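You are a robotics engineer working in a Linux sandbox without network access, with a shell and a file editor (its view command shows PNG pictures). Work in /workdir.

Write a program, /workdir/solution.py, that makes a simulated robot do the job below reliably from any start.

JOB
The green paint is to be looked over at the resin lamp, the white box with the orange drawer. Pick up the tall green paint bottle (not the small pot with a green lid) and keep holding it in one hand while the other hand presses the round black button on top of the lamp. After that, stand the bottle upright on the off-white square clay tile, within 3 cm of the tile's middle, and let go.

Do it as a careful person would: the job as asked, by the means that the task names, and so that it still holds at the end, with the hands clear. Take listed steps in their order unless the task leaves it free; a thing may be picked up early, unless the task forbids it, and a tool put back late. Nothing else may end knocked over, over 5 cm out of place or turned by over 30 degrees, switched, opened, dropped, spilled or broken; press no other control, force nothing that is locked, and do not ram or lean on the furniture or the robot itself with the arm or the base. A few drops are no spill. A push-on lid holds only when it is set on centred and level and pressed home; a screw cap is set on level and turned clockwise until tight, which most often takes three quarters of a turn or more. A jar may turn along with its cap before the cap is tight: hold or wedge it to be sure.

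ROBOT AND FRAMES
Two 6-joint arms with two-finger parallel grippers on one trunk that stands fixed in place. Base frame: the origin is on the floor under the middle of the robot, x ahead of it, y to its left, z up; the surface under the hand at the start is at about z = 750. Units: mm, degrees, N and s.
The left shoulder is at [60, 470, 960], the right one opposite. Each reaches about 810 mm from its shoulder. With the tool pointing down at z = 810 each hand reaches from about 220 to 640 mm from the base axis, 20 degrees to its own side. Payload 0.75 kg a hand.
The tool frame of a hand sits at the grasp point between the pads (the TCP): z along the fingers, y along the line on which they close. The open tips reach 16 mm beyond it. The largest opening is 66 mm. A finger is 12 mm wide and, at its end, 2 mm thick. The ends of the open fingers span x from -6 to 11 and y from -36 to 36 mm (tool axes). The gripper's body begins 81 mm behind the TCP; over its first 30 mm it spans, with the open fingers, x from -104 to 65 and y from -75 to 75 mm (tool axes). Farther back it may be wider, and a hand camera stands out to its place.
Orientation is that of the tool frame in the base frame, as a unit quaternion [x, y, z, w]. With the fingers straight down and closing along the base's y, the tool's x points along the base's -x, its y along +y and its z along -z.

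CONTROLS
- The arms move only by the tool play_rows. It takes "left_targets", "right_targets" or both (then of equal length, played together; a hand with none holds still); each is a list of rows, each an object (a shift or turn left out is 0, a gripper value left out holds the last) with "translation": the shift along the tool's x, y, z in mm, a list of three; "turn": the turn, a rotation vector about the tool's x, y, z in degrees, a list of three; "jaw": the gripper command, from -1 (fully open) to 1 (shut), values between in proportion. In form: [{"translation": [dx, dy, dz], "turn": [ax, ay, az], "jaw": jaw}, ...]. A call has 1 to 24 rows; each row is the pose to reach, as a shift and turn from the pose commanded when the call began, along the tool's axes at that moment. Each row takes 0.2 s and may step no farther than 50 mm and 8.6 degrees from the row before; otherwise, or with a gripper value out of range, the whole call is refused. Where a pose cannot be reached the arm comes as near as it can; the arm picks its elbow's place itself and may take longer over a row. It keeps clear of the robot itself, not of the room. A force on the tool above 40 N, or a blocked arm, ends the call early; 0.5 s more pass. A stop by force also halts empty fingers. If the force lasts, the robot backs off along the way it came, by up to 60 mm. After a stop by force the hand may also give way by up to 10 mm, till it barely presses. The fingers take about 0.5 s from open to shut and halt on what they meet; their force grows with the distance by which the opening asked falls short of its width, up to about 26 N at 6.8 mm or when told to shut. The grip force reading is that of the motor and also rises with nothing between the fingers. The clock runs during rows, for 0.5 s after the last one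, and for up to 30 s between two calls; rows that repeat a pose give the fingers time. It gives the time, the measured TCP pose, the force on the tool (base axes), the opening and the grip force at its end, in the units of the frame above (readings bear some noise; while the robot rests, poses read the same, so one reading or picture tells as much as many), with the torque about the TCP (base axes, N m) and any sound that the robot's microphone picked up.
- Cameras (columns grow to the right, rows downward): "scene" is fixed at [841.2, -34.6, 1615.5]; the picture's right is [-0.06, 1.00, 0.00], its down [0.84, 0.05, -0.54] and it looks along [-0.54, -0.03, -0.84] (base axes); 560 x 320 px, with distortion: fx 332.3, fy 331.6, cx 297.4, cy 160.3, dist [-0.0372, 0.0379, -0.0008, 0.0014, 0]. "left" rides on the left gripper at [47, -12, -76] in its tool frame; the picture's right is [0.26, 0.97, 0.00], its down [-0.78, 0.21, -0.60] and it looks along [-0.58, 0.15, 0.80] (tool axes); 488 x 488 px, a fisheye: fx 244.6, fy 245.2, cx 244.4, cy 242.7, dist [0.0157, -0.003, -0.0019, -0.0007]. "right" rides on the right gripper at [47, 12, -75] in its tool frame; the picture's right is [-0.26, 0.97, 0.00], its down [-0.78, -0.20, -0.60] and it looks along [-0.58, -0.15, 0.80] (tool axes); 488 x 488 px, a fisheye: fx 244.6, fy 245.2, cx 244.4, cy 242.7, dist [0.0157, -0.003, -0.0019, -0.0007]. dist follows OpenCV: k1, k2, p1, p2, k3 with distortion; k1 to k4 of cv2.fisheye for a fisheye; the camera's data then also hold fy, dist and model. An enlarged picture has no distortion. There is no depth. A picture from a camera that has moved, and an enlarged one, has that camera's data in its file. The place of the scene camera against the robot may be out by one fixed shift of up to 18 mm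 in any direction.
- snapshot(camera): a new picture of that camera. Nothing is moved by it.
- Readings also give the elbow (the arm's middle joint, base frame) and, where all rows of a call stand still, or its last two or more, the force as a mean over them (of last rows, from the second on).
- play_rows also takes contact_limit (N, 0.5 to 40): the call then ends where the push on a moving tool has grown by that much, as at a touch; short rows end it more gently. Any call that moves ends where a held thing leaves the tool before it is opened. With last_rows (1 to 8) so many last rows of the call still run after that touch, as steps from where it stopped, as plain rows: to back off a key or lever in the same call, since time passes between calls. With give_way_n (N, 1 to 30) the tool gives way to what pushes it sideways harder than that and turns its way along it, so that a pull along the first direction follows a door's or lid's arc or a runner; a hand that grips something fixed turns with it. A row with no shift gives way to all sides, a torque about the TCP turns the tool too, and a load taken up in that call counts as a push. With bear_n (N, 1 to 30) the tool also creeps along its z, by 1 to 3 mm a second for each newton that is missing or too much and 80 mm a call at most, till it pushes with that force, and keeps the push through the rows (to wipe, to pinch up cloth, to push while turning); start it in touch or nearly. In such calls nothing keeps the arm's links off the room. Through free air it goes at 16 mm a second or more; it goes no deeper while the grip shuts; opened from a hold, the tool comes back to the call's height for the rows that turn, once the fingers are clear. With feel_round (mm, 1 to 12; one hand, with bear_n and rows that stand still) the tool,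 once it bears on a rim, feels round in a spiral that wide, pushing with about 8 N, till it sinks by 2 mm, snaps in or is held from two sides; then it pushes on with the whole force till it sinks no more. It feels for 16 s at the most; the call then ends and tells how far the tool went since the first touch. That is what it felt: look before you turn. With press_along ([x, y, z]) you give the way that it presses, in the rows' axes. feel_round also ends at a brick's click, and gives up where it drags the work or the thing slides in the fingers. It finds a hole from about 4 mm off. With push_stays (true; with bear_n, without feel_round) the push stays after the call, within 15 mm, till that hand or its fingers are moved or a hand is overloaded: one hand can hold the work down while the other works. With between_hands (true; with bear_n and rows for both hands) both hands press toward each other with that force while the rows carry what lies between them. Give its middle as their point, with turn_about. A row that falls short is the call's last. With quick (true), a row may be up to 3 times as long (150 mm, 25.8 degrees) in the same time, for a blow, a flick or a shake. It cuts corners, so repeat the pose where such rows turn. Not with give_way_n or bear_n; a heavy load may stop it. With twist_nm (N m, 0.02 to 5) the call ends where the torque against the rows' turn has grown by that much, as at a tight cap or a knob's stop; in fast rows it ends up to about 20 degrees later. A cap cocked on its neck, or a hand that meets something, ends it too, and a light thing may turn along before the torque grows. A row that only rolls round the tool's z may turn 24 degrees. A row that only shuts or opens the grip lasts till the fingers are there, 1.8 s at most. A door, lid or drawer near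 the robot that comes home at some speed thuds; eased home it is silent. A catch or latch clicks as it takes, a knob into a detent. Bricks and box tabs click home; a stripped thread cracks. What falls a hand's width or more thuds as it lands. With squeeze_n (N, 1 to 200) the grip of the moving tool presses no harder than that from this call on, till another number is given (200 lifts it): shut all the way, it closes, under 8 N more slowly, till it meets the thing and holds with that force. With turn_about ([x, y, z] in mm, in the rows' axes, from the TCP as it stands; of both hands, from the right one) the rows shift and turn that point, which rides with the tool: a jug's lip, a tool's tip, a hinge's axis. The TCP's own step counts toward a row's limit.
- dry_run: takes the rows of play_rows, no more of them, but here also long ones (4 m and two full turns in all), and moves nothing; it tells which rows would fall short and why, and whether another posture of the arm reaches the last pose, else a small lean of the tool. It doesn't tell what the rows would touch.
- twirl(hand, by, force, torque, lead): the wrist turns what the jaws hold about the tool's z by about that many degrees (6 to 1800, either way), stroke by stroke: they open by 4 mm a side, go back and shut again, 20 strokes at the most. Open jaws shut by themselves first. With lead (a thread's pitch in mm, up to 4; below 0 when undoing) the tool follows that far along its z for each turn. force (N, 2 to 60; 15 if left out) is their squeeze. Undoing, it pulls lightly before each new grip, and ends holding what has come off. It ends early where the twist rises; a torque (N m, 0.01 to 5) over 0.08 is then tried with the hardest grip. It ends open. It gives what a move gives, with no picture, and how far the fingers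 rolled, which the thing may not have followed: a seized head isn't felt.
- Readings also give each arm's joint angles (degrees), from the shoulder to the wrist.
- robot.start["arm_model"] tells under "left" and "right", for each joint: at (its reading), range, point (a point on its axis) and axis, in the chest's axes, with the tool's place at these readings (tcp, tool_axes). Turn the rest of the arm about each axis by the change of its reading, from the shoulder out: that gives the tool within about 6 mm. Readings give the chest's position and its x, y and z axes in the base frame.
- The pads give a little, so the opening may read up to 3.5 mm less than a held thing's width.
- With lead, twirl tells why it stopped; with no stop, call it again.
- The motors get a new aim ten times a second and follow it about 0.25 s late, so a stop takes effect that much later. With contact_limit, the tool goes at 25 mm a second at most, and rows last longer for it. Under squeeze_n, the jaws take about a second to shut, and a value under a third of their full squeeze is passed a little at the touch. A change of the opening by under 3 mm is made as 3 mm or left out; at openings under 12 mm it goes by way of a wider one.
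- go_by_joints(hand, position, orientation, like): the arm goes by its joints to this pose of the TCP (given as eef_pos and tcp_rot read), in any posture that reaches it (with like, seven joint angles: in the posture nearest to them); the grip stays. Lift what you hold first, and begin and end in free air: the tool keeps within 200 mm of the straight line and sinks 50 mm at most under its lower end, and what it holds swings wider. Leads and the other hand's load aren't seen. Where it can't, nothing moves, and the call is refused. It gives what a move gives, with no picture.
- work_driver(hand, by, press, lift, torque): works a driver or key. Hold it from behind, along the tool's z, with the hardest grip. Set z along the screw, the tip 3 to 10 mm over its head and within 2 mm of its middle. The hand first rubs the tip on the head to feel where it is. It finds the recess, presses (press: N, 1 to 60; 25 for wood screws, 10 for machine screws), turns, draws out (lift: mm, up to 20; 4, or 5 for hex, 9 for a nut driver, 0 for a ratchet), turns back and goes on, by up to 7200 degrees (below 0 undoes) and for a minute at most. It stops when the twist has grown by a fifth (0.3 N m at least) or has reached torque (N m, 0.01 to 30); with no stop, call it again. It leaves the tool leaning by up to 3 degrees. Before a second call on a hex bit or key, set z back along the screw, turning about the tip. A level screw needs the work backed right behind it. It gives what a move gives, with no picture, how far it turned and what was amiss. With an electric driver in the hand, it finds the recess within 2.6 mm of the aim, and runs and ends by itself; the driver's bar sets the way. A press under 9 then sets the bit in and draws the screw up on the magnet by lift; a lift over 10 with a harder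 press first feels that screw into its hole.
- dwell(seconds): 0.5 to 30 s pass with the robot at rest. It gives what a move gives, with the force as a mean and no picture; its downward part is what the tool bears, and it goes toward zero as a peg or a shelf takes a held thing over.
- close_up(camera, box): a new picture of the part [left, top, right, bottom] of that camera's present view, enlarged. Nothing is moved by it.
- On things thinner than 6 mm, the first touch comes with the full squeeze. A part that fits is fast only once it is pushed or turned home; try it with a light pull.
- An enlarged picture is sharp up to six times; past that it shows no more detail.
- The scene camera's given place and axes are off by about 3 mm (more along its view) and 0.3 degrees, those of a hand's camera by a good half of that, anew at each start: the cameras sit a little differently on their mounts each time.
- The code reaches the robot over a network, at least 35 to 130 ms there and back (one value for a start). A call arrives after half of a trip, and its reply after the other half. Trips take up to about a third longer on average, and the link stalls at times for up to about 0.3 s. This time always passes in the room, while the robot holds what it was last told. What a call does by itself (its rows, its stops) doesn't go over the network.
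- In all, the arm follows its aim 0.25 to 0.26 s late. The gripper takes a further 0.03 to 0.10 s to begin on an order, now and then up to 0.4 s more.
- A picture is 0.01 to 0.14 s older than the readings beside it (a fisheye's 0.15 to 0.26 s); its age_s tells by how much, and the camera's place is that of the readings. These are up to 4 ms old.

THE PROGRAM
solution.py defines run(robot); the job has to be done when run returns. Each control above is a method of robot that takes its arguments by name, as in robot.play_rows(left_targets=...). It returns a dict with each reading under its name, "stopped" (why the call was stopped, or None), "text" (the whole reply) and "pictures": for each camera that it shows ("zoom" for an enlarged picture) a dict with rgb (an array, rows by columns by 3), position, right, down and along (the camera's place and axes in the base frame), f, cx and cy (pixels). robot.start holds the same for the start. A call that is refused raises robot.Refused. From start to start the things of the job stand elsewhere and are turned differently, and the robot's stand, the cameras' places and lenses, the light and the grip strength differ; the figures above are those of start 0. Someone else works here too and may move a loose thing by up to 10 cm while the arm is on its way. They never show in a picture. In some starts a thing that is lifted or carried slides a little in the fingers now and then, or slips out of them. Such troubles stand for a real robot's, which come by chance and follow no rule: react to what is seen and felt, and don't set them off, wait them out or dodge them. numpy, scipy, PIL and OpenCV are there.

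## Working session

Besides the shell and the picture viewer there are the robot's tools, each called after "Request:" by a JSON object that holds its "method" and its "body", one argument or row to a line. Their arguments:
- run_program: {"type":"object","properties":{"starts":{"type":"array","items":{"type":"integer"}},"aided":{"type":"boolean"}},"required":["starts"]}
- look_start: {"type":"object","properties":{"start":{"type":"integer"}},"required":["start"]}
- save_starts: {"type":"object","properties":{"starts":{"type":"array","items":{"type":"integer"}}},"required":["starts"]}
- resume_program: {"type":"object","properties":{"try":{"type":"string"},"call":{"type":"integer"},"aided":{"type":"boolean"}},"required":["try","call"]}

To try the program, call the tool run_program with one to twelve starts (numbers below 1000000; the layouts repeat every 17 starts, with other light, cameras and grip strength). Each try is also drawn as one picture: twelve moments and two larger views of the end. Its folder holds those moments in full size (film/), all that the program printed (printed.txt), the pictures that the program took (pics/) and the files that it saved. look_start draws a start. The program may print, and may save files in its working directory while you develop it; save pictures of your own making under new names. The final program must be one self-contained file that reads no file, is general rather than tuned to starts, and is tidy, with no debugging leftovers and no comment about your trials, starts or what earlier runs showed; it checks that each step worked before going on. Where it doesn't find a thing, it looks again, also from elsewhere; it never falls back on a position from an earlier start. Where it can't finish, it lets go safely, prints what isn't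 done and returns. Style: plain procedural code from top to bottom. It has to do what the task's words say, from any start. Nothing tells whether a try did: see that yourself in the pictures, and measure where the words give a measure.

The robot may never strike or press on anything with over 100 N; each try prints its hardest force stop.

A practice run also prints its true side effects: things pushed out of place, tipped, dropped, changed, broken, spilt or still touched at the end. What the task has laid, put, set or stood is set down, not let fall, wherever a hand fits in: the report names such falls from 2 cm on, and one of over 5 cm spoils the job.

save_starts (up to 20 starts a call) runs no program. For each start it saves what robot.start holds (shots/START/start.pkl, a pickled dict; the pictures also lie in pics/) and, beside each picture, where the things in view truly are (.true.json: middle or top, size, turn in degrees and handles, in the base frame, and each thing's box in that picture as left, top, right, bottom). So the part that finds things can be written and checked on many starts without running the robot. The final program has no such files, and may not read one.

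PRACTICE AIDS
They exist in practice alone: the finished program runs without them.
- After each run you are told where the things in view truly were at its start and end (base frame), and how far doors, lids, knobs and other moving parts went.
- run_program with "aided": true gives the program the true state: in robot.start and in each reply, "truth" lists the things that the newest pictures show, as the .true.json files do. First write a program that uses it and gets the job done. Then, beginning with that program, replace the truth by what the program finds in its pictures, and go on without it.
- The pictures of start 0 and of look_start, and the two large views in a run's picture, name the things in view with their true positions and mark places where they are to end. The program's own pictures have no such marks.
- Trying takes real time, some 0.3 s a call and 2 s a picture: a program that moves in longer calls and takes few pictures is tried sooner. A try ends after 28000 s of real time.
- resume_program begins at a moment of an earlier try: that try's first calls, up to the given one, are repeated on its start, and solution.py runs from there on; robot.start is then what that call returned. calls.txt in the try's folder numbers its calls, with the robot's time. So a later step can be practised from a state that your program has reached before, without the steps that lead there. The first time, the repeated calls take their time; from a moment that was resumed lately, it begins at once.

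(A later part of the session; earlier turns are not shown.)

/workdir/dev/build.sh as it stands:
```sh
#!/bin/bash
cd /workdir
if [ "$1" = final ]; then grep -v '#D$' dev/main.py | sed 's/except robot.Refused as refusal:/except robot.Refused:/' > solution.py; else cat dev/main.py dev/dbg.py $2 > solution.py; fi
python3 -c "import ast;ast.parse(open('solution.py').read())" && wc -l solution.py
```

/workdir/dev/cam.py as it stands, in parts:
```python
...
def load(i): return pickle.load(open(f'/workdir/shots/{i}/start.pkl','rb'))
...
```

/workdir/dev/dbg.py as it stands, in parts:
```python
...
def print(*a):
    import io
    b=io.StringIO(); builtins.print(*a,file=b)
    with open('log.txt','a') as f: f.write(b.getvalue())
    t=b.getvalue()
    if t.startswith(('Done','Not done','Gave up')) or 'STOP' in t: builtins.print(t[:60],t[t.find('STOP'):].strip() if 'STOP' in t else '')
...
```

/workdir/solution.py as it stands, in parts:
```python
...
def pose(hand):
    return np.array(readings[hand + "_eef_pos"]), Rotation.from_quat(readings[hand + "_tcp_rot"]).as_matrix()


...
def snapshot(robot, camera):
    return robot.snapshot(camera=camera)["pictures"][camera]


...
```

Request:
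{"method": "run_program", "body": {
  "starts": [200,201,202,203,204,205,206,207,208,209,210,211]
}}

```text
start 200: the program ran to its end; ended at 82 s after 66 calls; force stops 0; side effects: none; picture: runs/021_start200/film.png
truly, at the start (base frame, mm): acrylic paint bottle middle [351.0, -139.0, 799.0], turned -93.0 degrees; resin lamp button middle [685.0, -130.0, 843.0], slid to -0.0 (shut 0.0, open 2.0); dry clay tile middle [241.0, 25.0, 754.0], turned -22.0 degrees; lid middle [351.0, -139.0, 846.0], turned -93.0 degrees; clay disc middle [511.0, 70.0, 754.0], turned -90.0 degrees; clay disc middle [510.0, 140.0, 754.0], turned -90.0 degrees; rinsing cup middle [575.0, 22.0, 788.0], turned -90.0 degrees; yellow clay ball middle [616.0, 100.0, 763.0]; pink polymer clay slab middle [510.0, -220.0, 754.0], turned -84.0 degrees; clay roller crank middle [616.0, -443.0, 874.0], turned to 0.0 degrees (shut 0.0, open 360.0); back roller middle [644.0, -395.0, 855.0], turned to 0.0 degrees (shut 0.0, open 360.0); green paint pot lid middle [699.0, 119.0, 779.0], turned -90.0 degrees; sponge middle [635.0, -215.0, 766.0]; green paint pot middle [699.0, 119.0, 765.0], turned -90.0 degrees; red paint pot lid middle [688.0, 242.0, 779.0], turned -90.0 degrees; resin pot lid middle [722.0, 59.0, 779.0], turned -90.0 degrees
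truly, at the end (base frame, mm): acrylic paint bottle middle [241.0, 18.0, 807.0], turned -130.0 degrees; resin lamp button middle [685.0, -130.0, 843.0], slid to -0.0 (shut 0.0, open 2.0); dry clay tile middle [241.0, 25.0, 754.0], turned -22.0 degrees; lid middle [240.0, 18.0, 854.0], turned -130.0 degrees; clay disc middle [511.0, 70.0, 754.0], turned -90.0 degrees; clay disc middle [510.0, 140.0, 754.0], turned -90.0 degrees; rinsing cup middle [575.0, 22.0, 788.0], turned -90.0 degrees; clay roller crank middle [616.0, -443.0, 874.0], turned to 0.0 degrees (shut 0.0, open 360.0); back roller middle [644.0, -395.0, 855.0], turned to 0.0 degrees (shut 0.0, open 360.0); yellow clay ball middle [616.0, 100.0, 763.0]; pink polymer clay slab middle [510.0, -220.0, 754.0], turned -84.0 degrees; green paint pot lid middle [699.0, 119.0, 779.0], turned -90.0 degrees
truly, parts that move: resin lamp button slides from 0 (shut) to 2 (open) mm: -0 at the start, -0 to 1.5 on the way, -0 at the end; clay roller crank turns from 0 (shut) to 360 (open) degrees: 0 at the start, 0 to 0 on the way, 0 at the end; back roller turns from 0 (shut) to 360 (open) degrees: 0 at the start, 0 to 0 on the way, 0 at the end; resin lamp drawer slides from 0 (shut) to 100 (open) mm: 0 at the start, 0 to 0 on the way, 0 at the end
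Done.

start 201: the program ran to its end; ended at 82 s after 65 calls; force stops 0; side effects: none; picture: runs/021_start201/film.png
truly, at the start (base frame, mm): acrylic paint bottle middle [354.0, -176.0, 799.0], turned -165.0 degrees; resin lamp button middle [685.0, -130.0, 843.0], slid to -0.0 (shut 0.0, open 2.0); dry clay tile middle [344.0, 32.0, 754.0], turned 144.0 degrees; lid middle [354.0, -176.0, 846.0], turned -165.0 degrees; clay disc middle [511.0, 71.0, 754.0], turned -90.0 degrees; clay roller crank middle [616.0, -443.0, 874.0], turned to 0.0 degrees (shut 0.0, open 360.0); clay disc middle [510.0, 141.0, 754.0], turned -90.0 degrees; rinsing cup middle [575.0, 22.0, 788.0], turned -90.0 degrees; back roller middle [644.0, -395.0, 855.0], turned to 0.0 degrees (shut 0.0, open 360.0); pink polymer clay slab middle [510.0, -220.0, 754.0], turned -84.0 degrees; yellow clay ball middle [616.0, 100.0, 763.0]; sponge middle [635.0, -215.0, 766.0]; resin lamp drawer middle [683.0, -80.0, 774.0], slid to 0.0 (shut 0.0, open 100.0); green paint pot lid middle [699.0, 119.0, 779.0], turned -90.0 degrees; green paint pot middle [699.0, 119.0, 765.0], turned -90.0 degrees; resin pot lid middle [722.0, 59.0, 779.0], turned -90.0 degrees
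truly, at the end (base frame, mm): acrylic paint bottle middle [347.0, 28.0, 807.0], turned -170.0 degrees; resin lamp button middle [685.0, -130.0, 843.0], slid to -0.0 (shut 0.0, open 2.0); dry clay tile middle [344.0, 32.0, 754.0], turned 144.0 degrees; lid middle [348.0, 28.0, 854.0], turned -170.0 degrees; clay disc middle [510.0, 141.0, 754.0], turned -90.0 degrees; clay disc middle [511.0, 71.0, 754.0], turned -90.0 degrees; rinsing cup middle [575.0, 22.0, 788.0], turned -90.0 degrees; clay roller crank middle [616.0, -443.0, 874.0], turned to 0.0 degrees (shut 0.0, open 360.0); yellow clay ball middle [616.0, 100.0, 763.0]; back roller middle [644.0, -395.0, 855.0], turned to 0.0 degrees (shut 0.0, open 360.0); green paint pot lid middle [699.0, 119.0, 779.0], turned -90.0 degrees; red paint pot lid middle [688.0, 242.0, 779.0], turned -90.0 degrees; pink polymer clay slab middle [510.0, -220.0, 754.0], turned -84.0 degrees; green paint pot middle [699.0, 119.0, 765.0], turned -90.0 degrees; red paint pot middle [688.0, 242.0, 765.0], turned -90.0 degrees; ribbed modelling tool middle [562.0, 424.0, 754.0], turned -160.0 degrees
truly, parts that move: resin lamp button slides from 0 (shut) to 2 (open) mm: -0 at the start, -0 to 1.5 on the way, -0 at the end; clay roller crank turns from 0 (shut) to 360 (open) degrees: 0 at the start, 0 to 0 on the way, 0 at the end; back roller turns from 0 (shut) to 360 (open) degrees: 0 at the start, 0 to 0 on the way, 0 at the end; resin lamp drawer slides from 0 (shut) to 100 (open) mm: 0 at the start, 0 to 0 on the way, 0 at the end
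Done.

start 202: the program ran to its end; ended at 80 s after 66 calls; force stops 0; side effects: none; picture: runs/021_start202/film.png
truly, at the start (base frame, mm): acrylic paint bottle middle [340.0, -193.0, 799.0], turned -14.0 degrees; resin lamp button middle [685.0, -180.0, 843.0], slid to -0.0 (shut 0.0, open 2.0); dry clay tile middle [239.0, -75.0, 754.0], turned 126.0 degrees; lid middle [340.0, -193.0, 846.0], turned -14.0 degrees; clay disc middle [511.0, 20.0, 754.0], turned -90.0 degrees; clay disc middle [510.0, 90.0, 754.0], turned -90.0 degrees; rinsing cup middle [575.0, -28.0, 788.0], turned -90.0 degrees; clay roller crank middle [616.0, -493.0, 874.0], turned to 0.0 degrees (shut 0.0, open 360.0); back roller middle [644.0, -445.0, 855.0], turned to 0.0 degrees (shut 0.0, open 360.0); pink polymer clay slab middle [510.0, -270.0, 754.0], turned -84.0 degrees; yellow clay ball middle [616.0, 50.0, 763.0]; sponge middle [635.0, -265.0, 766.0]; green paint pot lid middle [699.0, 69.0, 779.0], turned -90.0 degrees; green paint pot middle [699.0, 69.0, 765.0], turned -90.0 degrees; red paint pot lid middle [688.0, 192.0, 779.0], turned -90.0 degrees; resin pot lid middle [722.0, 9.0, 779.0], turned -90.0 degrees
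truly, at the end (base frame, mm): acrylic paint bottle middle [240.0, -79.0, 807.0], turned -43.0 degrees; resin lamp button middle [688.0, -179.0, 843.0], slid to -0.0 (shut 0.0, open 2.0); dry clay tile middle [239.0, -75.0, 754.0], turned 126.0 degrees; lid middle [240.0, -79.0, 854.0], turned -43.0 degrees; clay disc middle [511.0, 20.0, 754.0], turned -90.0 degrees; clay disc middle [510.0, 90.0, 754.0], turned -90.0 degrees; rinsing cup middle [575.0, -28.0, 788.0], turned -90.0 degrees; clay roller crank middle [616.0, -493.0, 874.0], turned to 0.0 degrees (shut 0.0, open 360.0); back roller middle [644.0, -445.0, 855.0], turned to 0.0 degrees (shut 0.0, open 360.0); yellow clay ball middle [616.0, 50.0, 763.0]; pink polymer clay slab middle [510.0, -270.0, 754.0], turned -84.0 degrees
truly, parts that move: resin lamp button slides from 0 (shut) to 2 (open) mm: -0 at the start, -0 to 1.5 on the way, -0 at the end; clay roller crank turns from 0 (shut) to 360 (open) degrees: 0 at the start, 0 to 0 on the way, 0 at the end; back roller turns from 0 (shut) to 360 (open) degrees: 0 at the start, 0 to 0 on the way, 0 at the end; resin lamp drawer slides from 0 (shut) to 100 (open) mm: 0 at the start, 0 to 0 on the way, -0 at the end
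Done.

start 203: the program ran to its end; ended at 81 s after 65 calls; force stops 0; side effects: none; picture: runs/021_start203/film.png
truly, at the start (base frame, mm): acrylic paint bottle middle [347.0, -117.0, 799.0], turned 148.0 degrees; resin lamp button middle [685.0, -130.0, 843.0], slid to -0.0 (shut 0.0, open 2.0); dry clay tile middle [420.0, 81.0, 754.0], turned -66.0 degrees; lid middle [347.0, -117.0, 846.0], turned 148.0 degrees; clay roller crank middle [616.0, -443.0, 874.0], turned to 0.0 degrees (shut 0.0, open 360.0); pink polymer clay slab middle [510.0, -220.0, 754.0], turned -84.0 degrees; back roller middle [644.0, -395.0, 855.0], turned to 0.0 degrees (shut 0.0, open 360.0); clay disc middle [511.0, 70.0, 754.0], turned -90.0 degrees; clay disc middle [510.0, 140.0, 754.0], turned -90.0 degrees; rinsing cup middle [575.0, 22.0, 788.0], turned -90.0 degrees; sponge middle [635.0, -215.0, 766.0]; yellow clay ball middle [616.0, 100.0, 763.0]; resin lamp drawer middle [683.0, -80.0, 774.0], slid to 0.0 (shut 0.0, open 100.0); green paint pot lid middle [699.0, 119.0, 779.0], turned -90.0 degrees; resin lamp middle [720.0, -80.0, 795.0], turned -90.0 degrees; green paint pot middle [699.0, 119.0, 765.0], turned -90.0 degrees
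truly, at the end (base frame, mm): acrylic paint bottle middle [423.0, 79.0, 807.0], turned 161.0 degrees; resin lamp button middle [685.0, -130.0, 843.0], slid to -0.0 (shut 0.0, open 2.0); dry clay tile middle [420.0, 81.0, 754.0], turned -66.0 degrees; lid middle [423.0, 80.0, 854.0], turned 161.0 degrees; clay disc middle [510.0, 140.0, 754.0], turned -90.0 degrees; clay disc middle [511.0, 70.0, 754.0], turned -90.0 degrees; rinsing cup middle [575.0, 22.0, 788.0], turned -90.0 degrees; yellow clay ball middle [616.0, 100.0, 763.0]; clay roller crank middle [616.0, -443.0, 874.0], turned to 0.0 degrees (shut 0.0, open 360.0); red paint pot lid middle [688.0, 242.0, 779.0], turned -90.0 degrees; green paint pot lid middle [699.0, 119.0, 779.0], turned -90.0 degrees; red paint pot middle [688.0, 242.0, 765.0], turned -90.0 degrees; green paint pot middle [699.0, 119.0, 765.0], turned -90.0 degrees; ribbed modelling tool middle [562.0, 423.0, 754.0], turned -160.0 degrees; blue paint pot lid middle [728.0, 188.0, 779.0], turned -90.0 degrees; resin pot lid middle [722.0, 59.0, 779.0], turned -90.0 degrees
truly, parts that move: resin lamp button slides from 0 (shut) to 2 (open) mm: -0 at the start, -0 to 1.5 on the way, -0 at the end; clay roller crank turns from 0 (shut) to 360 (open) degrees: 0 at the start, 0 to 0 on the way, 0 at the end; back roller turns from 0 (shut) to 360 (open) degrees: 0 at the start, 0 to 0 on the way, 0 at the end; resin lamp drawer slides from 0 (shut) to 100 (open) mm: 0 at the start, 0 to 0 on the way, 0 at the end
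Done.

start 204: the program ran to its end; ended at 86 s after 64 calls; force stops 0; side effects: none; picture: runs/021_start204/film.png
truly, at the start (base frame, mm): acrylic paint bottle middle [287.0, -163.0, 799.0], turned -135.0 degrees; resin lamp button middle [685.0, -130.0, 843.0], slid to -0.0 (shut 0.0, open 2.0); dry clay tile middle [395.0, 61.0, 754.0], turned -158.0 degrees; clay roller crank middle [616.0, -443.0, 874.0], turned to 0.0 degrees (shut 0.0, open 360.0); back roller middle [644.0, -395.0, 855.0], turned to 0.0 degrees (shut 0.0, open 360.0); lid middle [287.0, -163.0, 846.0], turned -135.0 degrees; clay disc middle [511.0, 70.0, 754.0], turned -90.0 degrees; clay disc middle [510.0, 140.0, 754.0], turned -90.0 degrees; pink polymer clay slab middle [510.0, -220.0, 754.0], turned -84.0 degrees; rinsing cup middle [575.0, 22.0, 788.0], turned -90.0 degrees; sponge middle [635.0, -215.0, 766.0]; yellow clay ball middle [616.0, 100.0, 763.0]; green paint pot lid middle [699.0, 119.0, 779.0], turned -90.0 degrees; green paint pot middle [699.0, 119.0, 765.0], turned -90.0 degrees; resin lamp drawer middle [683.0, -80.0, 774.0], slid to 0.0 (shut 0.0, open 100.0); resin pot lid middle [722.0, 59.0, 779.0], turned -90.0 degrees
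truly, at the end (base frame, mm): acrylic paint bottle middle [399.0, 57.0, 807.0], turned -117.0 degrees; resin lamp button middle [685.0, -130.0, 843.0], slid to -0.0 (shut 0.0, open 2.0); dry clay tile middle [395.0, 61.0, 754.0], turned -158.0 degrees; lid middle [399.0, 58.0, 854.0], turned -117.0 degrees; clay disc middle [510.0, 140.0, 754.0], turned -90.0 degrees; clay disc middle [511.0, 70.0, 754.0], turned -90.0 degrees; rinsing cup middle [575.0, 22.0, 788.0], turned -90.0 degrees; yellow clay ball middle [616.0, 100.0, 763.0]; clay roller crank middle [616.0, -443.0, 874.0], turned to 0.0 degrees (shut 0.0, open 360.0); back roller middle [644.0, -395.0, 855.0], turned to 0.0 degrees (shut 0.0, open 360.0); green paint pot lid middle [699.0, 119.0, 779.0], turned -90.0 degrees; red paint pot lid middle [688.0, 242.0, 779.0], turned -90.0 degrees; green paint pot middle [699.0, 119.0, 765.0], turned -90.0 degrees; red paint pot middle [688.0, 242.0, 765.0], turned -90.0 degrees; ribbed modelling tool middle [562.0, 423.0, 754.0], turned -160.0 degrees; resin pot lid middle [722.0, 59.0, 779.0], turned -90.0 degrees
truly, parts that move: resin lamp button slides from 0 (shut) to 2 (open) mm: -0 at the start, -0 to 1.5 on the way, -0 at the end; clay roller crank turns from 0 (shut) to 360 (open) degrees: 0 at the start, 0 to 0 on the way, 0 at the end; back roller turns from 0 (shut) to 360 (open) degrees: 0 at the start, 0 to 0 on the way, 0 at the end; resin lamp drawer slides from 0 (shut) to 100 (open) mm: 0 at the start, 0 to 0 on the way, 0 at the end
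Done.

start 205: the program ran to its end; ended at 117 s after 87 calls; force stops 0; side effects: none; picture: runs/021_start205/film.png
truly, at the start (base frame, mm): acrylic paint bottle middle [287.0, -180.0, 799.0], turned 161.0 degrees; resin lamp button middle [685.0, -180.0, 843.0], slid to -0.0 (shut 0.0, open 2.0); dry clay tile middle [405.0, 31.0, 754.0], turned 52.0 degrees; lid middle [287.0, -180.0, 846.0], turned 161.0 degrees; clay disc middle [510.0, 90.0, 754.0], turned -90.0 degrees; clay disc middle [511.0, 20.0, 754.0], turned -90.0 degrees; rinsing cup middle [575.0, -28.0, 788.0], turned -90.0 degrees; yellow clay ball middle [616.0, 50.0, 763.0]; pink polymer clay slab middle [510.0, -270.0, 754.0], turned -84.0 degrees; green paint pot lid middle [699.0, 69.0, 779.0], turned -90.0 degrees; clay roller crank middle [616.0, -493.0, 874.0], turned to 0.0 degrees (shut 0.0, open 360.0); red paint pot lid middle [688.0, 192.0, 779.0], turned -90.0 degrees; green paint pot middle [699.0, 69.0, 765.0], turned -90.0 degrees; back roller middle [644.0, -445.0, 855.0], turned to 0.0 degrees (shut 0.0, open 360.0); red paint pot middle [688.0, 192.0, 765.0], turned -90.0 degrees; resin pot lid middle [722.0, 9.0, 779.0], turned -90.0 degrees
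truly, at the end (base frame, mm): acrylic paint bottle middle [409.0, 26.0, 807.0], turned -32.0 degrees; resin lamp button middle [685.0, -180.0, 843.0], slid to -0.0 (shut 0.0, open 2.0); dry clay tile middle [405.0, 31.0, 754.0], turned 52.0 degrees; lid middle [409.0, 26.0, 854.0], turned -32.0 degrees; clay disc middle [510.0, 90.0, 754.0], turned -90.0 degrees; clay disc middle [511.0, 20.0, 754.0], turned -90.0 degrees; rinsing cup middle [575.0, -28.0, 788.0], turned -90.0 degrees; yellow clay ball middle [616.0, 50.0, 763.0]; clay roller crank middle [616.0, -493.0, 874.0], turned to 0.0 degrees (shut 0.0, open 360.0); ribbed modelling tool middle [562.0, 373.0, 754.0], turned -160.0 degrees; red paint pot lid middle [688.0, 192.0, 779.0], turned -90.0 degrees; red paint pot middle [688.0, 192.0, 765.0], turned -90.0 degrees; back roller middle [644.0, -445.0, 855.0], turned to 0.0 degrees (shut 0.0, open 360.0); green paint pot lid middle [699.0, 69.0, 779.0], turned -90.0 degrees; green paint pot middle [699.0, 69.0, 765.0], turned -90.0 degrees; blue paint pot lid middle [728.0, 138.0, 779.0], turned -90.0 degrees
truly, parts that move: resin lamp button slides from 0 (shut) to 2 (open) mm: -0 at the start, -0 to 1.5 on the way, -0 at the end; clay roller crank turns from 0 (shut) to 360 (open) degrees: 0 at the start, 0 to 0 on the way, 0 at the end; back roller turns from 0 (shut) to 360 (open) degrees: 0 at the start, 0 to 0 on the way, 0 at the end; resin lamp drawer slides from 0 (shut) to 100 (open) mm: 0 at the start, 0 to 0 on the way, 0 at the end
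Done.

start 206: the program ran to its end; ended at 112 s after 101 calls; force stops 0; side effects: none; picture: runs/021_start206/film.png
truly, at the start (base frame, mm): acrylic paint bottle middle [267.0, -155.0, 799.0], turned -82.0 degrees; resin lamp button middle [685.0, -180.0, 843.0], slid to -0.0 (shut 0.0, open 2.0); dry clay tile middle [236.0, -72.0, 754.0], turned 167.0 degrees; lid middle [267.0, -155.0, 846.0], turned -82.0 degrees; clay disc middle [511.0, 20.0, 754.0], turned -90.0 degrees; clay disc middle [510.0, 90.0, 754.0], turned -90.0 degrees; clay roller crank middle [616.0, -493.0, 874.0], turned to 0.0 degrees (shut 0.0, open 360.0); rinsing cup middle [575.0, -28.0, 788.0], turned -90.0 degrees; back roller middle [644.0, -445.0, 855.0], turned to 0.0 degrees (shut 0.0, open 360.0); yellow clay ball middle [616.0, 50.0, 763.0]; pink polymer clay slab middle [510.0, -270.0, 754.0], turned -84.0 degrees; green paint pot lid middle [699.0, 69.0, 779.0], turned -90.0 degrees; sponge middle [635.0, -265.0, 766.0]; green paint pot middle [699.0, 69.0, 765.0], turned -90.0 degrees; resin lamp drawer middle [683.0, -130.0, 774.0], slid to 0.0 (shut 0.0, open 100.0); resin pot lid middle [722.0, 9.0, 779.0], turned -90.0 degrees
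truly, at the end (base frame, mm): acrylic paint bottle middle [236.0, -79.0, 807.0], turned -106.0 degrees; resin lamp button middle [690.0, -179.0, 843.0], slid to -0.0 (shut 0.0, open 2.0); dry clay tile middle [236.0, -73.0, 754.0], turned 167.0 degrees; lid middle [236.0, -79.0, 854.0], turned -106.0 degrees; clay disc middle [511.0, 20.0, 754.0], turned -90.0 degrees; clay disc middle [510.0, 90.0, 754.0], turned -90.0 degrees; rinsing cup middle [575.0, -28.0, 788.0], turned -90.0 degrees; clay roller crank middle [616.0, -493.0, 874.0], turned to 0.0 degrees (shut 0.0, open 360.0); back roller middle [644.0, -445.0, 855.0], turned to 0.0 degrees (shut 0.0, open 360.0); yellow clay ball middle [616.0, 50.0, 763.0]; pink polymer clay slab middle [510.0, -270.0, 754.0], turned -84.0 degrees
truly, parts that move: resin lamp button slides from 0 (shut) to 2 (open) mm: -0 at the start, -0 to 1.5 on the way, -0 at the end; clay roller crank turns from 0 (shut) to 360 (open) degrees: 0 at the start, 0 to 0 on the way, 0 at the end; back roller turns from 0 (shut) to 360 (open) degrees: 0 at the start, 0 to 0 on the way, 0 at the end; resin lamp drawer slides from 0 (shut) to 100 (open) mm: 0 at the start, 0 to 0 on the way, 0 at the end; pink booklet cover turns from 0 (shut) to 178 (open) degrees: -0 at the start, -0 to -0 on the way, -0 at the end
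Done.

start 207: the program ran to its end; ended at 85 s after 68 calls; force stops 0; side effects: none; picture: runs/021_start207/film.png
truly, at the start (base frame, mm): acrylic paint bottle middle [376.0, -130.0, 799.0], turned 0.0 degrees; resin lamp button middle [685.0, -130.0, 843.0], slid to -0.0 (shut 0.0, open 2.0); dry clay tile middle [394.0, 61.0, 754.0], turned -36.0 degrees; lid middle [376.0, -130.0, 846.0], turned 0.0 degrees; clay roller crank middle [616.0, -443.0, 874.0], turned to 0.0 degrees (shut 0.0, open 360.0); back roller middle [644.0, -395.0, 855.0], turned to 0.0 degrees (shut 0.0, open 360.0); pink polymer clay slab middle [510.0, -220.0, 754.0], turned -84.0 degrees; sponge middle [635.0, -215.0, 766.0]; clay disc middle [511.0, 71.0, 754.0], turned -90.0 degrees; clay disc middle [510.0, 141.0, 754.0], turned -90.0 degrees; rinsing cup middle [575.0, 22.0, 788.0], turned -90.0 degrees; resin lamp drawer middle [683.0, -80.0, 774.0], slid to 0.0 (shut 0.0, open 100.0); resin lamp middle [720.0, -80.0, 795.0], turned -90.0 degrees
truly, at the end (base frame, mm): acrylic paint bottle middle [398.0, 58.0, 807.0], turned 8.0 degrees; resin lamp button middle [685.0, -130.0, 843.0], slid to -0.0 (shut 0.0, open 2.0); dry clay tile middle [394.0, 61.0, 754.0], turned -36.0 degrees; lid middle [398.0, 57.0, 854.0], turned 8.0 degrees; clay disc middle [510.0, 141.0, 754.0], turned -90.0 degrees; clay disc middle [511.0, 71.0, 754.0], turned -90.0 degrees; rinsing cup middle [575.0, 22.0, 788.0], turned -90.0 degrees; yellow clay ball middle [616.0, 100.0, 763.0]; clay roller crank middle [616.0, -443.0, 874.0], turned to 0.0 degrees (shut 0.0, open 360.0); back roller middle [644.0, -395.0, 855.0], turned to 0.0 degrees (shut 0.0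, open 360.0); green paint pot lid middle [699.0, 119.0, 779.0], turned -90.0 degrees; red paint pot lid middle [688.0, 242.0, 779.0], turned -90.0 degrees; green paint pot middle [699.0, 119.0, 765.0], turned -90.0 degrees; red paint pot middle [688.0, 242.0, 765.0], turned -90.0 degrees; ribbed modelling tool middle [562.0, 424.0, 754.0], turned -160.0 degrees; blue paint pot lid middle [728.0, 188.0, 779.0], turned -90.0 degrees
truly, parts that move: resin lamp button slides from 0 (shut) to 2 (open) mm: -0 at the start, -0 to 1.5 on the way, -0 at the end; clay roller crank turns from 0 (shut) to 360 (open) degrees: 0 at the start, 0 to 0 on the way, 0 at the end; back roller turns from 0 (shut) to 360 (open) degrees: 0 at the start, 0 to 0 on the way, 0 at the end; resin lamp drawer slides from 0 (shut) to 100 (open) mm: 0 at the start, 0 to 0 on the way, 0 at the end
Done.

start 208: the program ran to its end; ended at 82 s after 65 calls; force stops 0; side effects: none; picture: runs/021_start208/film.png
truly, at the start (base frame, mm): acrylic paint bottle middle [355.0, -69.0, 799.0], turned -1.0 degrees; resin lamp button middle [685.0, -130.0, 843.0], slid to -0.0 (shut 0.0, open 2.0); dry clay tile middle [408.0, 52.0, 754.0], turned 50.0 degrees; lid middle [355.0, -69.0, 846.0], turned -1.0 degrees; pink polymer clay slab middle [510.0, -220.0, 754.0], turned -84.0 degrees; clay roller crank middle [616.0, -443.0, 874.0], turned to 0.0 degrees (shut 0.0, open 360.0); back roller middle [644.0, -395.0, 855.0], turned to 0.0 degrees (shut 0.0, open 360.0); sponge middle [635.0, -215.0, 766.0]; clay disc middle [511.0, 71.0, 754.0], turned -90.0 degrees; clay disc middle [510.0, 141.0, 754.0], turned -90.0 degrees; resin lamp drawer middle [683.0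, -80.0, 774.0], slid to 0.0 (shut 0.0, open 100.0); rinsing cup middle [575.0, 22.0, 788.0], turned -90.0 degrees; resin lamp middle [720.0, -80.0, 795.0], turned -90.0 degrees; resin lamp cord middle [805.0, -273.0, 780.0]
truly, at the end (base frame, mm): acrylic paint bottle middle [412.0, 48.0, 807.0], turned 12.0 degrees; resin lamp button middle [685.0, -130.0, 843.0], slid to -0.0 (shut 0.0, open 2.0); dry clay tile middle [408.0, 52.0, 754.0], turned 50.0 degrees; lid middle [412.0, 48.0, 854.0], turned 12.0 degrees; clay disc middle [510.0, 141.0, 754.0], turned -90.0 degrees; clay disc middle [511.0, 71.0, 754.0], turned -90.0 degrees; rinsing cup middle [575.0, 22.0, 788.0], turned -90.0 degrees; yellow clay ball middle [616.0, 100.0, 763.0]; clay roller crank middle [616.0, -443.0, 874.0], turned to 0.0 degrees (shut 0.0, open 360.0); green paint pot lid middle [699.0, 119.0, 779.0], turned -90.0 degrees; red paint pot lid middle [688.0, 242.0, 779.0], turned -90.0 degrees; green paint pot middle [699.0, 119.0, 765.0], turned -90.0 degrees; back roller middle [644.0, -395.0, 855.0], turned to 0.0 degrees (shut 0.0, open 360.0); red paint pot middle [688.0, 242.0, 765.0], turned -90.0 degrees; resin pot lid middle [722.0, 59.0, 779.0], turned -90.0 degrees; blue paint pot lid middle [728.0, 188.0, 779.0], turned -90.0 degrees
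truly, parts that move: resin lamp button slides from 0 (shut) to 2 (open) mm: -0 at the start, -0 to 1.5 on the way, -0 at the end; clay roller crank turns from 0 (shut) to 360 (open) degrees: 0 at the start, 0 to 0 on the way, 0 at the end; back roller turns from 0 (shut) to 360 (open) degrees: 0 at the start, 0 to 0 on the way, 0 at the end; resin lamp drawer slides from 0 (shut) to 100 (open) mm: 0 at the start, 0 to 0 on the way, 0 at the end
Done.

start 209: the program ran to its end; ended at 85 s after 70 calls; force stops 0; side effects: none; picture: runs/021_start209/film.png
truly, at the start (base frame, mm): acrylic paint bottle middle [366.0, 28.0, 799.0], turned 67.0 degrees; resin lamp button middle [635.0, -80.0, 843.0], slid to -0.0 (shut 0.0, open 2.0); dry clay tile middle [266.0, -49.0, 754.0], turned -143.0 degrees; lid middle [366.0, 28.0, 846.0], turned 67.0 degrees; clay disc middle [461.0, 121.0, 754.0], turned -90.0 degrees; rinsing cup middle [525.0, 72.0, 788.0], turned -90.0 degrees; clay disc middle [460.0, 191.0, 754.0], turned -90.0 degrees; pink polymer clay slab middle [460.0, -170.0, 754.0], turned -84.0 degrees; yellow clay ball middle [566.0, 150.0, 763.0]
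truly, at the end (base frame, mm): acrylic paint bottle middle [274.0, -59.0, 807.0], turned 51.0 degrees; resin lamp button middle [635.0, -80.0, 843.0], slid to -0.0 (shut 0.0, open 2.0); dry clay tile middle [266.0, -50.0, 754.0], turned -144.0 degrees; lid middle [275.0, -59.0, 854.0], turned 51.0 degrees; clay disc middle [461.0, 121.0, 754.0], turned -90.0 degrees; rinsing cup middle [525.0, 72.0, 788.0], turned -90.0 degrees; clay roller crank middle [566.0, -393.0, 874.0], turned to 0.0 degrees (shut 0.0, open 360.0); clay disc middle [460.0, 191.0, 754.0], turned -90.0 degrees; pink polymer clay slab middle [460.0, -170.0, 754.0], turned -84.0 degrees; back roller middle [594.0, -345.0, 855.0], turned to 0.0 degrees (shut 0.0, open 360.0); yellow clay ball middle [566.0, 150.0, 763.0]; resin lamp drawer middle [633.0, -30.0, 774.0], slid to 0.0 (shut 0.0, open 100.0); sponge middle [585.0, -165.0, 766.0]; resin lamp middle [670.0, -30.0, 795.0], turned -90.0 degrees; green paint pot lid middle [649.0, 169.0, 779.0], turned -90.0 degrees; resin pot lid middle [672.0, 109.0, 779.0], turned -90.0 degrees
truly, parts that move: resin lamp button slides from 0 (shut) to 2 (open) mm: -0 at the start, -0 to 1.5 on the way, -0 at the end; clay roller crank turns from 0 (shut) to 360 (open) degrees: 0 at the start, 0 to 0 on the way, 0 at the end; back roller turns from 0 (shut) to 360 (open) degrees: 0 at the start, 0 to 0 on the way, 0 at the end; resin lamp drawer slides from 0 (shut) to 100 (open) mm: 0 at the start, 0 to 0 on the way, 0 at the end
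Done.

start 210: the program ran to its end; ended at 81 s after 66 calls; force stops 0; side effects: none; picture: runs/021_start210/film.png
truly, at the start (base frame, mm): acrylic paint bottle middle [361.0, -162.0, 799.0], turned -8.0 degrees; resin lamp button middle [635.0, -130.0, 843.0], slid to -0.0 (shut 0.0, open 2.0); dry clay tile middle [279.0, -69.0, 754.0], turned -128.0 degrees; lid middle [361.0, -162.0, 846.0], turned -8.0 degrees; clay disc middle [461.0, 70.0, 754.0], turned -90.0 degrees; rinsing cup middle [525.0, 22.0, 788.0], turned -90.0 degrees; clay disc middle [460.0, 140.0, 754.0], turned -90.0 degrees; clay roller crank middle [566.0, -443.0, 874.0], turned to 0.0 degrees (shut 0.0, open 360.0); pink polymer clay slab middle [460.0, -220.0, 754.0], turned -84.0 degrees; yellow clay ball middle [566.0, 100.0, 763.0]; back roller middle [594.0, -395.0, 855.0], turned to 0.0 degrees (shut 0.0, open 360.0); resin lamp drawer middle [633.0, -80.0, 774.0], slid to 0.0 (shut 0.0, open 100.0); sponge middle [585.0, -215.0, 766.0]
truly, at the end (base frame, mm): acrylic paint bottle middle [278.0, -75.0, 807.0], turned -21.0 degrees; resin lamp button middle [635.0, -130.0, 843.0], slid to -0.0 (shut 0.0, open 2.0); dry clay tile middle [279.0, -69.0, 754.0], turned -128.0 degrees; lid middle [278.0, -75.0, 854.0], turned -21.0 degrees; clay disc middle [461.0, 70.0, 754.0], turned -90.0 degrees; clay disc middle [460.0, 140.0, 754.0], turned -90.0 degrees; rinsing cup middle [525.0, 22.0, 788.0], turned -90.0 degrees; clay roller crank middle [566.0, -443.0, 874.0], turned to 0.0 degrees (shut 0.0, open 360.0); back roller middle [594.0, -395.0, 855.0], turned to 0.0 degrees (shut 0.0, open 360.0); yellow clay ball middle [566.0, 100.0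, 763.0]; pink polymer clay slab middle [460.0, -220.0, 754.0], turned -84.0 degrees; resin lamp drawer middle [633.0, -80.0, 774.0], slid to 0.0 (shut 0.0, open 100.0); green paint pot lid middle [649.0, 119.0, 779.0], turned -90.0 degrees; green paint pot middle [649.0, 119.0, 765.0], turned -90.0 degrees; resin pot lid middle [672.0, 59.0, 779.0], turned -90.0 degrees; sponge middle [585.0, -215.0, 766.0]
truly, parts that move: resin lamp button slides from 0 (shut) to 2 (open) mm: -0 at the start, -0 to 1.5 on the way, -0 at the end; clay roller crank turns from 0 (shut) to 360 (open) degrees: 0 at the start, 0 to 0 on the way, 0 at the end; back roller turns from 0 (shut) to 360 (open) degrees: 0 at the start, 0 to 0 on the way, 0 at the end; resin lamp drawer slides from 0 (shut) to 100 (open) mm: 0 at the start, 0 to 0 on the way, 0 at the end
Done.

start 211: the program ran to its end; ended at 83 s after 67 calls; force stops 0; side effects: none; picture: runs/021_start211/film.png
truly, at the start (base frame, mm): acrylic paint bottle middle [417.0, 25.0, 799.0], turned -4.0 degrees; resin lamp button middle [685.0, -130.0, 843.0], slid to -0.0 (shut 0.0, open 2.0); dry clay tile middle [309.0, 113.0, 754.0], turned 77.0 degrees; lid middle [417.0, 25.0, 846.0], turned -4.0 degrees; pink polymer clay slab middle [510.0, -220.0, 754.0], turned -84.0 degrees; clay disc middle [510.0, 141.0, 754.0], turned -90.0 degrees; clay disc middle [511.0, 71.0, 754.0], turned -90.0 degrees; rinsing cup middle [575.0, 22.0, 788.0], turned -90.0 degrees; yellow clay ball middle [616.0, 100.0, 763.0]; sponge middle [635.0, -215.0, 766.0]; resin lamp drawer middle [683.0, -80.0, 774.0], slid to 0.0 (shut 0.0, open 100.0); green paint pot lid middle [699.0, 119.0, 779.0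], turned -90.0 degrees; resin lamp middle [720.0, -80.0, 795.0], turned -90.0 degrees; red paint pot lid middle [688.0, 242.0, 779.0], turned -90.0 degrees; back roller middle [644.0, -395.0, 855.0], turned to 0.0 degrees (shut 0.0, open 360.0)
truly, at the end (base frame, mm): acrylic paint bottle middle [311.0, 108.0, 807.0], turned -8.0 degrees; resin lamp button middle [685.0, -130.0, 843.0], slid to -0.0 (shut 0.0, open 2.0); dry clay tile middle [309.0, 113.0, 754.0], turned 77.0 degrees; lid middle [311.0, 108.0, 854.0], turned -8.0 degrees; clay disc middle [510.0, 141.0, 754.0], turned -90.0 degrees; clay disc middle [511.0, 71.0, 754.0], turned -90.0 degrees; clay roller crank middle [616.0, -443.0, 874.0], turned to 0.0 degrees (shut 0.0, open 360.0); back roller middle [644.0, -395.0, 855.0], turned to 0.0 degrees (shut 0.0, open 360.0); rinsing cup middle [575.0, 22.0, 788.0], turned -90.0 degrees; yellow clay ball middle [616.0, 100.0, 763.0]; ribbed modelling tool middle [562.0, 424.0, 754.0], turned -160.0 degrees; pink polymer clay slab middle [510.0, -220.0, 754.0], turned -84.0 degrees; red paint pot lid middle [688.0, 242.0, 779.0], turned -90.0 degrees; red paint pot middle [688.0, 242.0, 765.0], turned -90.0 degrees
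truly, parts that move: resin lamp button slides from 0 (shut) to 2 (open) mm: -0 at the start, -0 to 1.5 on the way, -0 at the end; resin lamp drawer slides from 0 (shut) to 100 (open) mm: 0 at the start, 0 to 0 on the way, 0 at the end; back roller turns from 0 (shut) to 360 (open) degrees: 0 at the start, 0 to 0 on the way, 0 at the end; clay roller crank turns from 0 (shut) to 360 (open) degrees: 0 at the start, 0 to 0 on the way, 0 at the end
Done.
```

```bash
cd /workdir && ls runs/021_start206; head -c 1500 runs/021_start206/calls.txt; echo; ls runs/021_start206/pics | grep png | wc -l
```

```text
calls.txt
film
film.png
pics
printed.txt
solution.py
1 0.1 s snapshot
2 0.8 s close_up
3 1.1 s snapshot
4 2.2 s close_up
5 2.5 s close_up
6 2.8 s close_up
7 3.1 s dry_run
8 4.5 s play_rows
9 4.8 s snapshot
10 6.0 s close_up
11 6.2 s close_up
12 6.5 s close_up
13 6.7 s dry_run
14 10.9 s play_rows
15 11.1 s snapshot
16 12.0 s close_up
17 12.3 s close_up
18 12.6 s close_up
19 12.9 s dry_run
20 15.5 s play_rows
21 15.6 s snapshot
22 16.7 s close_up
23 16.9 s close_up
24 17.2 s close_up
25 17.5 s dry_run
26 20.2 s play_rows
27 20.3 s snapshot
28 21.3 s close_up
29 21.6 s close_up
30 21.9 s close_up
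31 22.1 s dry_run
32 24.6 s play_rows
33 24.7 s snapshot
34 25.9 s close_up
35 26.1 s dry_run
36 28.8 s play_rows
37 28.9 s snapshot
38 29.5 s close_up
39 30.4 s play_rows
40 30.6 s dry_run
41 35.6 s play_rows
42 35.7 s snapshot
43 38.9 s play_rows
44 39.0 s snapshot
45 40.9 s play_rows
46 41.1 s snapshot
47 42.8 s play_rows
48 42.9 s snapshot
49 44.4 s play_rows
50 49.3 s play_rows
51 51.5 s play_rows
52 51.6 s snapshot
53 56.8 s play_rows
54 56.9 s snapshot
55 59.7 s play_rows
56 59.9 s snapshot
57 61.6 s play_rows
58 61.8 s snapshot
59 62.9 s play_rows
60 64.0 s play_rows
61 65.0 s play_rows
62 66.0 s play_rows
63 67.1 s play_rows
64 68.1 s play_rows
65 69.2 s play_rows
66 70.8 s play_rows
67 73.0 s play_rows
68 74.5 s play_rows
69 75.9 s play_rows
70 76.1 s dry_run
71 80.3 s play_rows
72 80.4 s snapshot
73 81.4 s close_up
74 81.7 s close_up
75 82.0 s close_up
76 82.2 s snapshot
77 82.6 s dry_run
78 84.8 s play_rows
79 85.0 s snapshot

47
```

View /workdir/runs/021_start206/film.png

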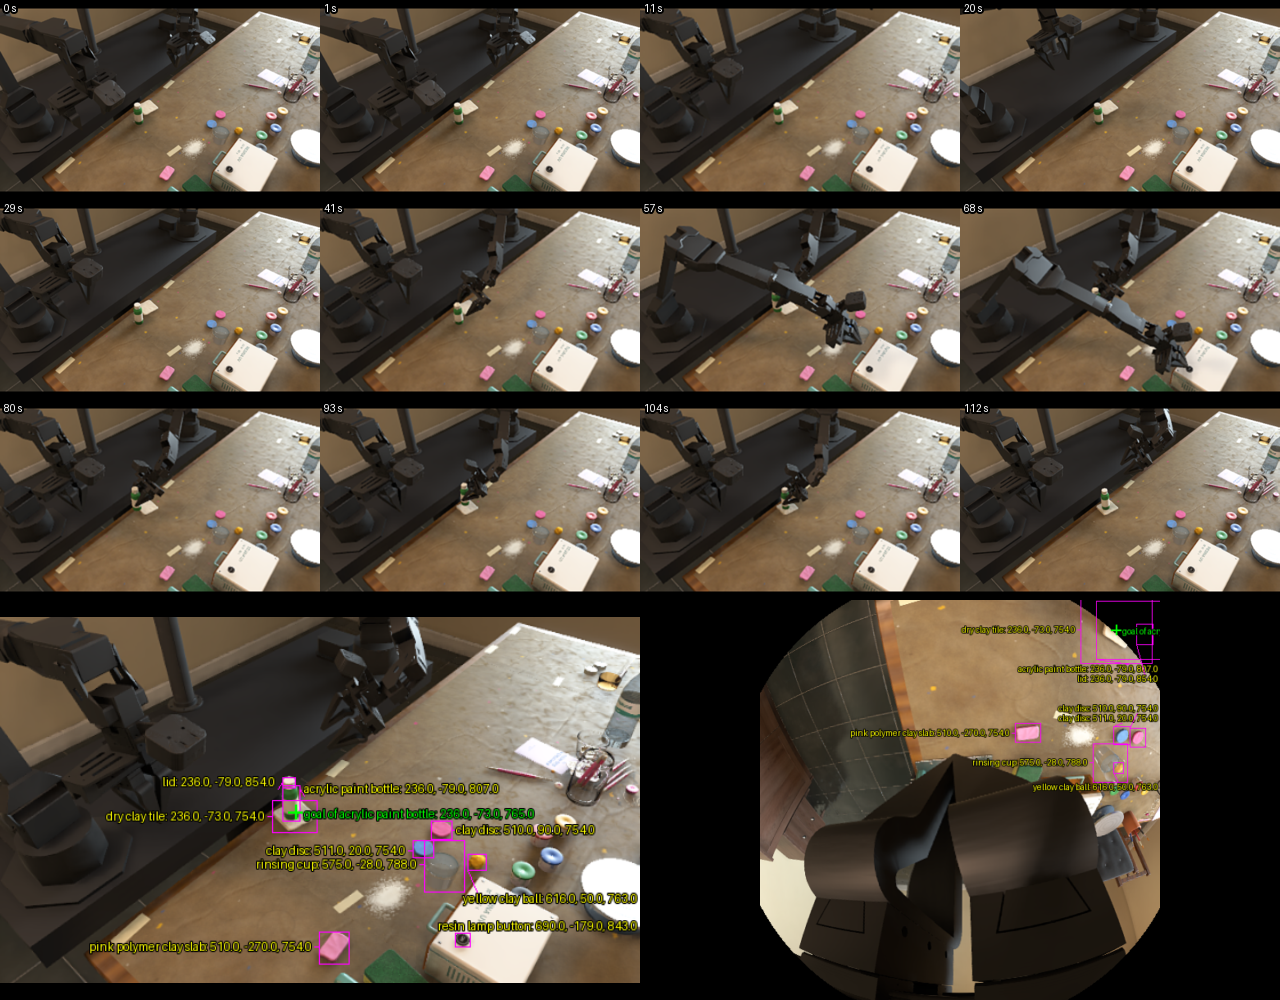

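```bash
cd /workdir && cp solution.py dev/final_021.py && cat > dev/x_lamp.py <<'EOF'

_command = command
def command(robot, hand, position, frame, pace=25, jaw=None):
    reply = _command(robot, hand, position, frame, pace, jaw)
    if hand == "right" and pose("right")[0][0] > 560 and pose("right")[0][2] < 872:
        r = robot.snapshot(camera="right")
        print("      truth", [(t["middle"], t.get("now")) for t in r.get("truth", []) if t["name"] == "resin lamp button"])
    elif hand == "right" and pose("right")[0][0] > 560:
        r = robot.snapshot(camera="scene")
        print("      truth", [(t["middle"], t.get("now")) for t in r.get("truth", []) if t["name"] == "resin lamp button"])
    return reply
def stand_on_tile(robot, tile, up):
    raise RuntimeError("stop")
def stand_on_table(*a): pass
EOF
dev/build.sh dbg dev/x_lamp.py
```

```text
897 solution.py
```

Request:
{"method": "run_program", "body": {
  "starts": [202,206],
  "aided": true
}}

```text
start 202: the program crashed; ended at 29 s after 24 calls; force stops 0; side effects: stock2 green is still touched; picture: runs/022_start202/film.png
truly, at the start (base frame, mm): acrylic paint bottle middle [340.0, -193.0, 799.0], turned -14.0 degrees; resin lamp button middle [685.0, -180.0, 843.0], slid to -0.0 (shut 0.0, open 2.0); dry clay tile middle [239.0, -75.0, 754.0], turned 126.0 degrees; lid middle [340.0, -193.0, 846.0], turned -14.0 degrees; clay disc middle [511.0, 20.0, 754.0], turned -90.0 degrees; clay disc middle [510.0, 90.0, 754.0], turned -90.0 degrees; rinsing cup middle [575.0, -28.0, 788.0], turned -90.0 degrees; clay roller crank middle [616.0, -493.0, 874.0], turned to 0.0 degrees (shut 0.0, open 360.0); back roller middle [644.0, -445.0, 855.0], turned to 0.0 degrees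 (shut 0.0, open 360.0); pink polymer clay slab middle [510.0, -270.0, 754.0], turned -84.0 degrees; yellow clay ball middle [616.0, 50.0, 763.0]; sponge middle [635.0, -265.0, 766.0]; green paint pot lid middle [699.0, 69.0, 779.0], turned -90.0 degrees; green paint pot middle [699.0, 69.0, 765.0], turned -90.0 degrees; red paint pot lid middle [688.0, 192.0, 779.0], turned -90.0 degrees; resin pot lid middle [722.0, 9.0, 779.0], turned -90.0 degrees
truly, at the end (base frame, mm): acrylic paint bottle middle [342.0, -194.0, 872.0], turned -14.0 degrees; resin lamp button middle [685.0, -180.0, 843.0], slid to -0.0 (shut 0.0, open 2.0); dry clay tile middle [239.0, -75.0, 754.0], turned 126.0 degrees; lid middle [342.0, -194.0, 919.0], turned -14.0 degrees; sponge middle [635.0, -265.0, 766.0]; resin lamp middle [720.0, -130.0, 795.0], turned -90.0 degrees; resin lamp drawer middle [683.0, -130.0, 774.0], slid to 0.0 (shut 0.0, open 100.0); pink polymer clay slab middle [510.0, -270.0, 754.0], turned -84.0 degrees; back roller middle [644.0, -445.0, 855.0], turned to 0.0 degrees (shut 0.0, open 360.0); rinsing cup middle [575.0, -28.0, 788.0], turned -90.0 degrees; resin lamp cord middle [805.0, -323.0, 780.0]; clay roller crank middle [616.0, -493.0, 874.0], turned to 0.0 degrees (shut 0.0, open 360.0); clay disc middle [511.0, 20.0, 754.0], turned -90.0 degrees; yellow clay ball middle [616.0, 50.0, 763.0]; green paint pot lid middle [699.0, 69.0, 779.0], turned -90.0 degrees; clay disc middle [510.0, 90.0, 754.0], turned -90.0 degrees
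truly, parts that move: resin lamp button slides from 0 (shut) to 2 (open) mm: -0 at the start, -0 to -0 on the way, -0 at the end; clay roller crank turns from 0 (shut) to 360 (open) degrees: 0 at the start, 0 to 0 on the way, 0 at the end; back roller turns from 0 (shut) to 360 (open) degrees: 0 at the start, 0 to 0 on the way, 0 at the end; resin lamp drawer slides from 0 (shut) to 100 (open) mm: 0 at the start, 0 to 0 on the way, 0 at the end
Traceback (most recent call last):
  File "solution.py", line 840, in run
    if press_button(robot, button):
       ~~~~~~~~~~~~^^^^^^^^^^^^^^^
  File "solution.py", line 730, in press_button
    move(robot, "right", button["foot"] + offset + 95 * UP - 40 * ahead, frame, pace=20, jaw=1)
    ~~~~^^^^^^^^^^^^^^^^^^^^^^^^^^^^^^^^^^^^^^^^^^^^^^^^^^^^^^^^^^^^^^^^^^^^^^^^^^^^^^^^^^^^^^^
  File "solution.py", line 379, in move
    reply = command(robot, hand, position, frame, pace, jaw)
  File "solution.py", line 893, in command
    print("      truth", [(t["middle"], t.get("now")) for t in r.get("truth", []) if t["name"] == "resin lamp button"])
                           ~^^^^^^^^^^
KeyError: 'middle'

start 206: the program crashed; ended at 56 s after 54 calls; force stops 0; side effects: stock2 green is still touched; picture: runs/022_start206/film.png
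truly, at the start (base frame, mm): acrylic paint bottle middle [267.0, -155.0, 799.0], turned -82.0 degrees; resin lamp button middle [685.0, -180.0, 843.0], slid to -0.0 (shut 0.0, open 2.0); dry clay tile middle [236.0, -72.0, 754.0], turned 167.0 degrees; lid middle [267.0, -155.0, 846.0], turned -82.0 degrees; clay disc middle [511.0, 20.0, 754.0], turned -90.0 degrees; clay disc middle [510.0, 90.0, 754.0], turned -90.0 degrees; clay roller crank middle [616.0, -493.0, 874.0], turned to 0.0 degrees (shut 0.0, open 360.0); rinsing cup middle [575.0, -28.0, 788.0], turned -90.0 degrees; back roller middle [644.0, -445.0, 855.0], turned to 0.0 degrees (shut 0.0, open 360.0); yellow clay ball middle [616.0, 50.0, 763.0]; pink polymer clay slab middle [510.0, -270.0, 754.0], turned -84.0 degrees; green paint pot lid middle [699.0, 69.0, 779.0], turned -90.0 degrees; sponge middle [635.0, -265.0, 766.0]; green paint pot middle [699.0, 69.0, 765.0], turned -90.0 degrees; resin lamp drawer middle [683.0, -130.0, 774.0], slid to 0.0 (shut 0.0, open 100.0); resin pot lid middle [722.0, 9.0, 779.0], turned -90.0 degrees
truly, at the end (base frame, mm): acrylic paint bottle middle [266.0, -155.0, 873.0], turned -83.0 degrees; resin lamp button middle [685.0, -180.0, 843.0], slid to -0.0 (shut 0.0, open 2.0); dry clay tile middle [236.0, -72.0, 754.0], turned 167.0 degrees; lid middle [266.0, -155.0, 920.0], turned -83.0 degrees; resin lamp middle [720.0, -130.0, 795.0], turned -90.0 degrees; resin lamp drawer middle [683.0, -130.0, 774.0], slid to 0.0 (shut 0.0, open 100.0); sponge middle [635.0, -265.0, 766.0]; rinsing cup middle [575.0, -28.0, 788.0], turned -90.0 degrees; pink polymer clay slab middle [510.0, -270.0, 754.0], turned -84.0 degrees; resin lamp cord middle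 [805.0, -323.0, 780.0]; resin pot lid middle [722.0, 9.0, 779.0], turned -90.0 degrees; yellow clay ball middle [616.0, 50.0, 763.0]; clay roller crank middle [616.0, -493.0, 874.0], turned to 0.0 degrees (shut 0.0, open 360.0); green paint pot lid middle [699.0, 69.0, 779.0], turned -90.0 degrees; green paint pot middle [699.0, 69.0, 765.0], turned -90.0 degrees; clay disc middle [510.0, 90.0, 754.0], turned -90.0 degrees
truly, parts that move: resin lamp button slides from 0 (shut) to 2 (open) mm: -0 at the start, -0 to -0 on the way, -0 at the end; clay roller crank turns from 0 (shut) to 360 (open) degrees: 0 at the start, 0 to 0 on the way, 0 at the end; back roller turns from 0 (shut) to 360 (open) degrees: 0 at the start, 0 to 0 on the way, 0 at the end; resin lamp drawer slides from 0 (shut) to 100 (open) mm: 0 at the start, 0 to 0 on the way, 0 at the end; pink booklet cover turns from 0 (shut) to 178 (open) degrees: -0 at the start, -0 to -0 on the way, -0 at the end
Traceback (most recent call last):
  File "solution.py", line 840, in run
    if press_button(robot, button):
       ~~~~~~~~~~~~^^^^^^^^^^^^^^^
  File "solution.py", line 730, in press_button
    move(robot, "right", button["foot"] + offset + 95 * UP - 40 * ahead, frame, pace=20, jaw=1)
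    ~~~~^^^^^^^^^^^^^^^^^^^^^^^^^^^^^^^^^^^^^^^^^^^^^^^^^^^^^^^^^^^^^^^^^^^^^^^^^^^^^^^^^^^^^^^
  File "solution.py", line 379, in move
    reply = command(robot, hand, position, frame, pace, jaw)
  File "solution.py", line 893, in command
    print("      truth", [(t["middle"], t.get("now")) for t in r.get("truth", []) if t["name"] == "resin lamp button"])
                           ~^^^^^^^^^^
KeyError: 'middle'
```

```bash
cd /workdir && ls runs/022_start202/pics | head -8; f=$(ls shots/1/pics/*scene*.true.json | head -1); python3 -c "
import json;d=json.load(open('$f'));d=d if isinstance(d,list) else d.get('things',d)
print([t for t in d if 'button' in t['name']])"; sed -i 's/(t\["middle"\], t.get("now"))/{k: v for k, v in t.items() if k not in ("name", "box", "size", "boxes")}/' dev/x_lamp.py; dev/build.sh dbg dev/x_lamp.py
```

```text
000_left.json
000_left.png
000_right.json
000_right.png
000_scene.json
000_scene.png
001_scene.json
001_scene.png
[{'name': 'resin lamp button', 'centre': [685.0, -180.0, 843.0], 'handles': [[685.0, -180.0, 844.0]], 'moves': 'slides', 'axis': [0.0, 0.0, -1.0], 'now': -0.0, 'shut_open': [0.0, 2.0], 'box': [362, 279, 376, 293]}]
897 solution.py
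```

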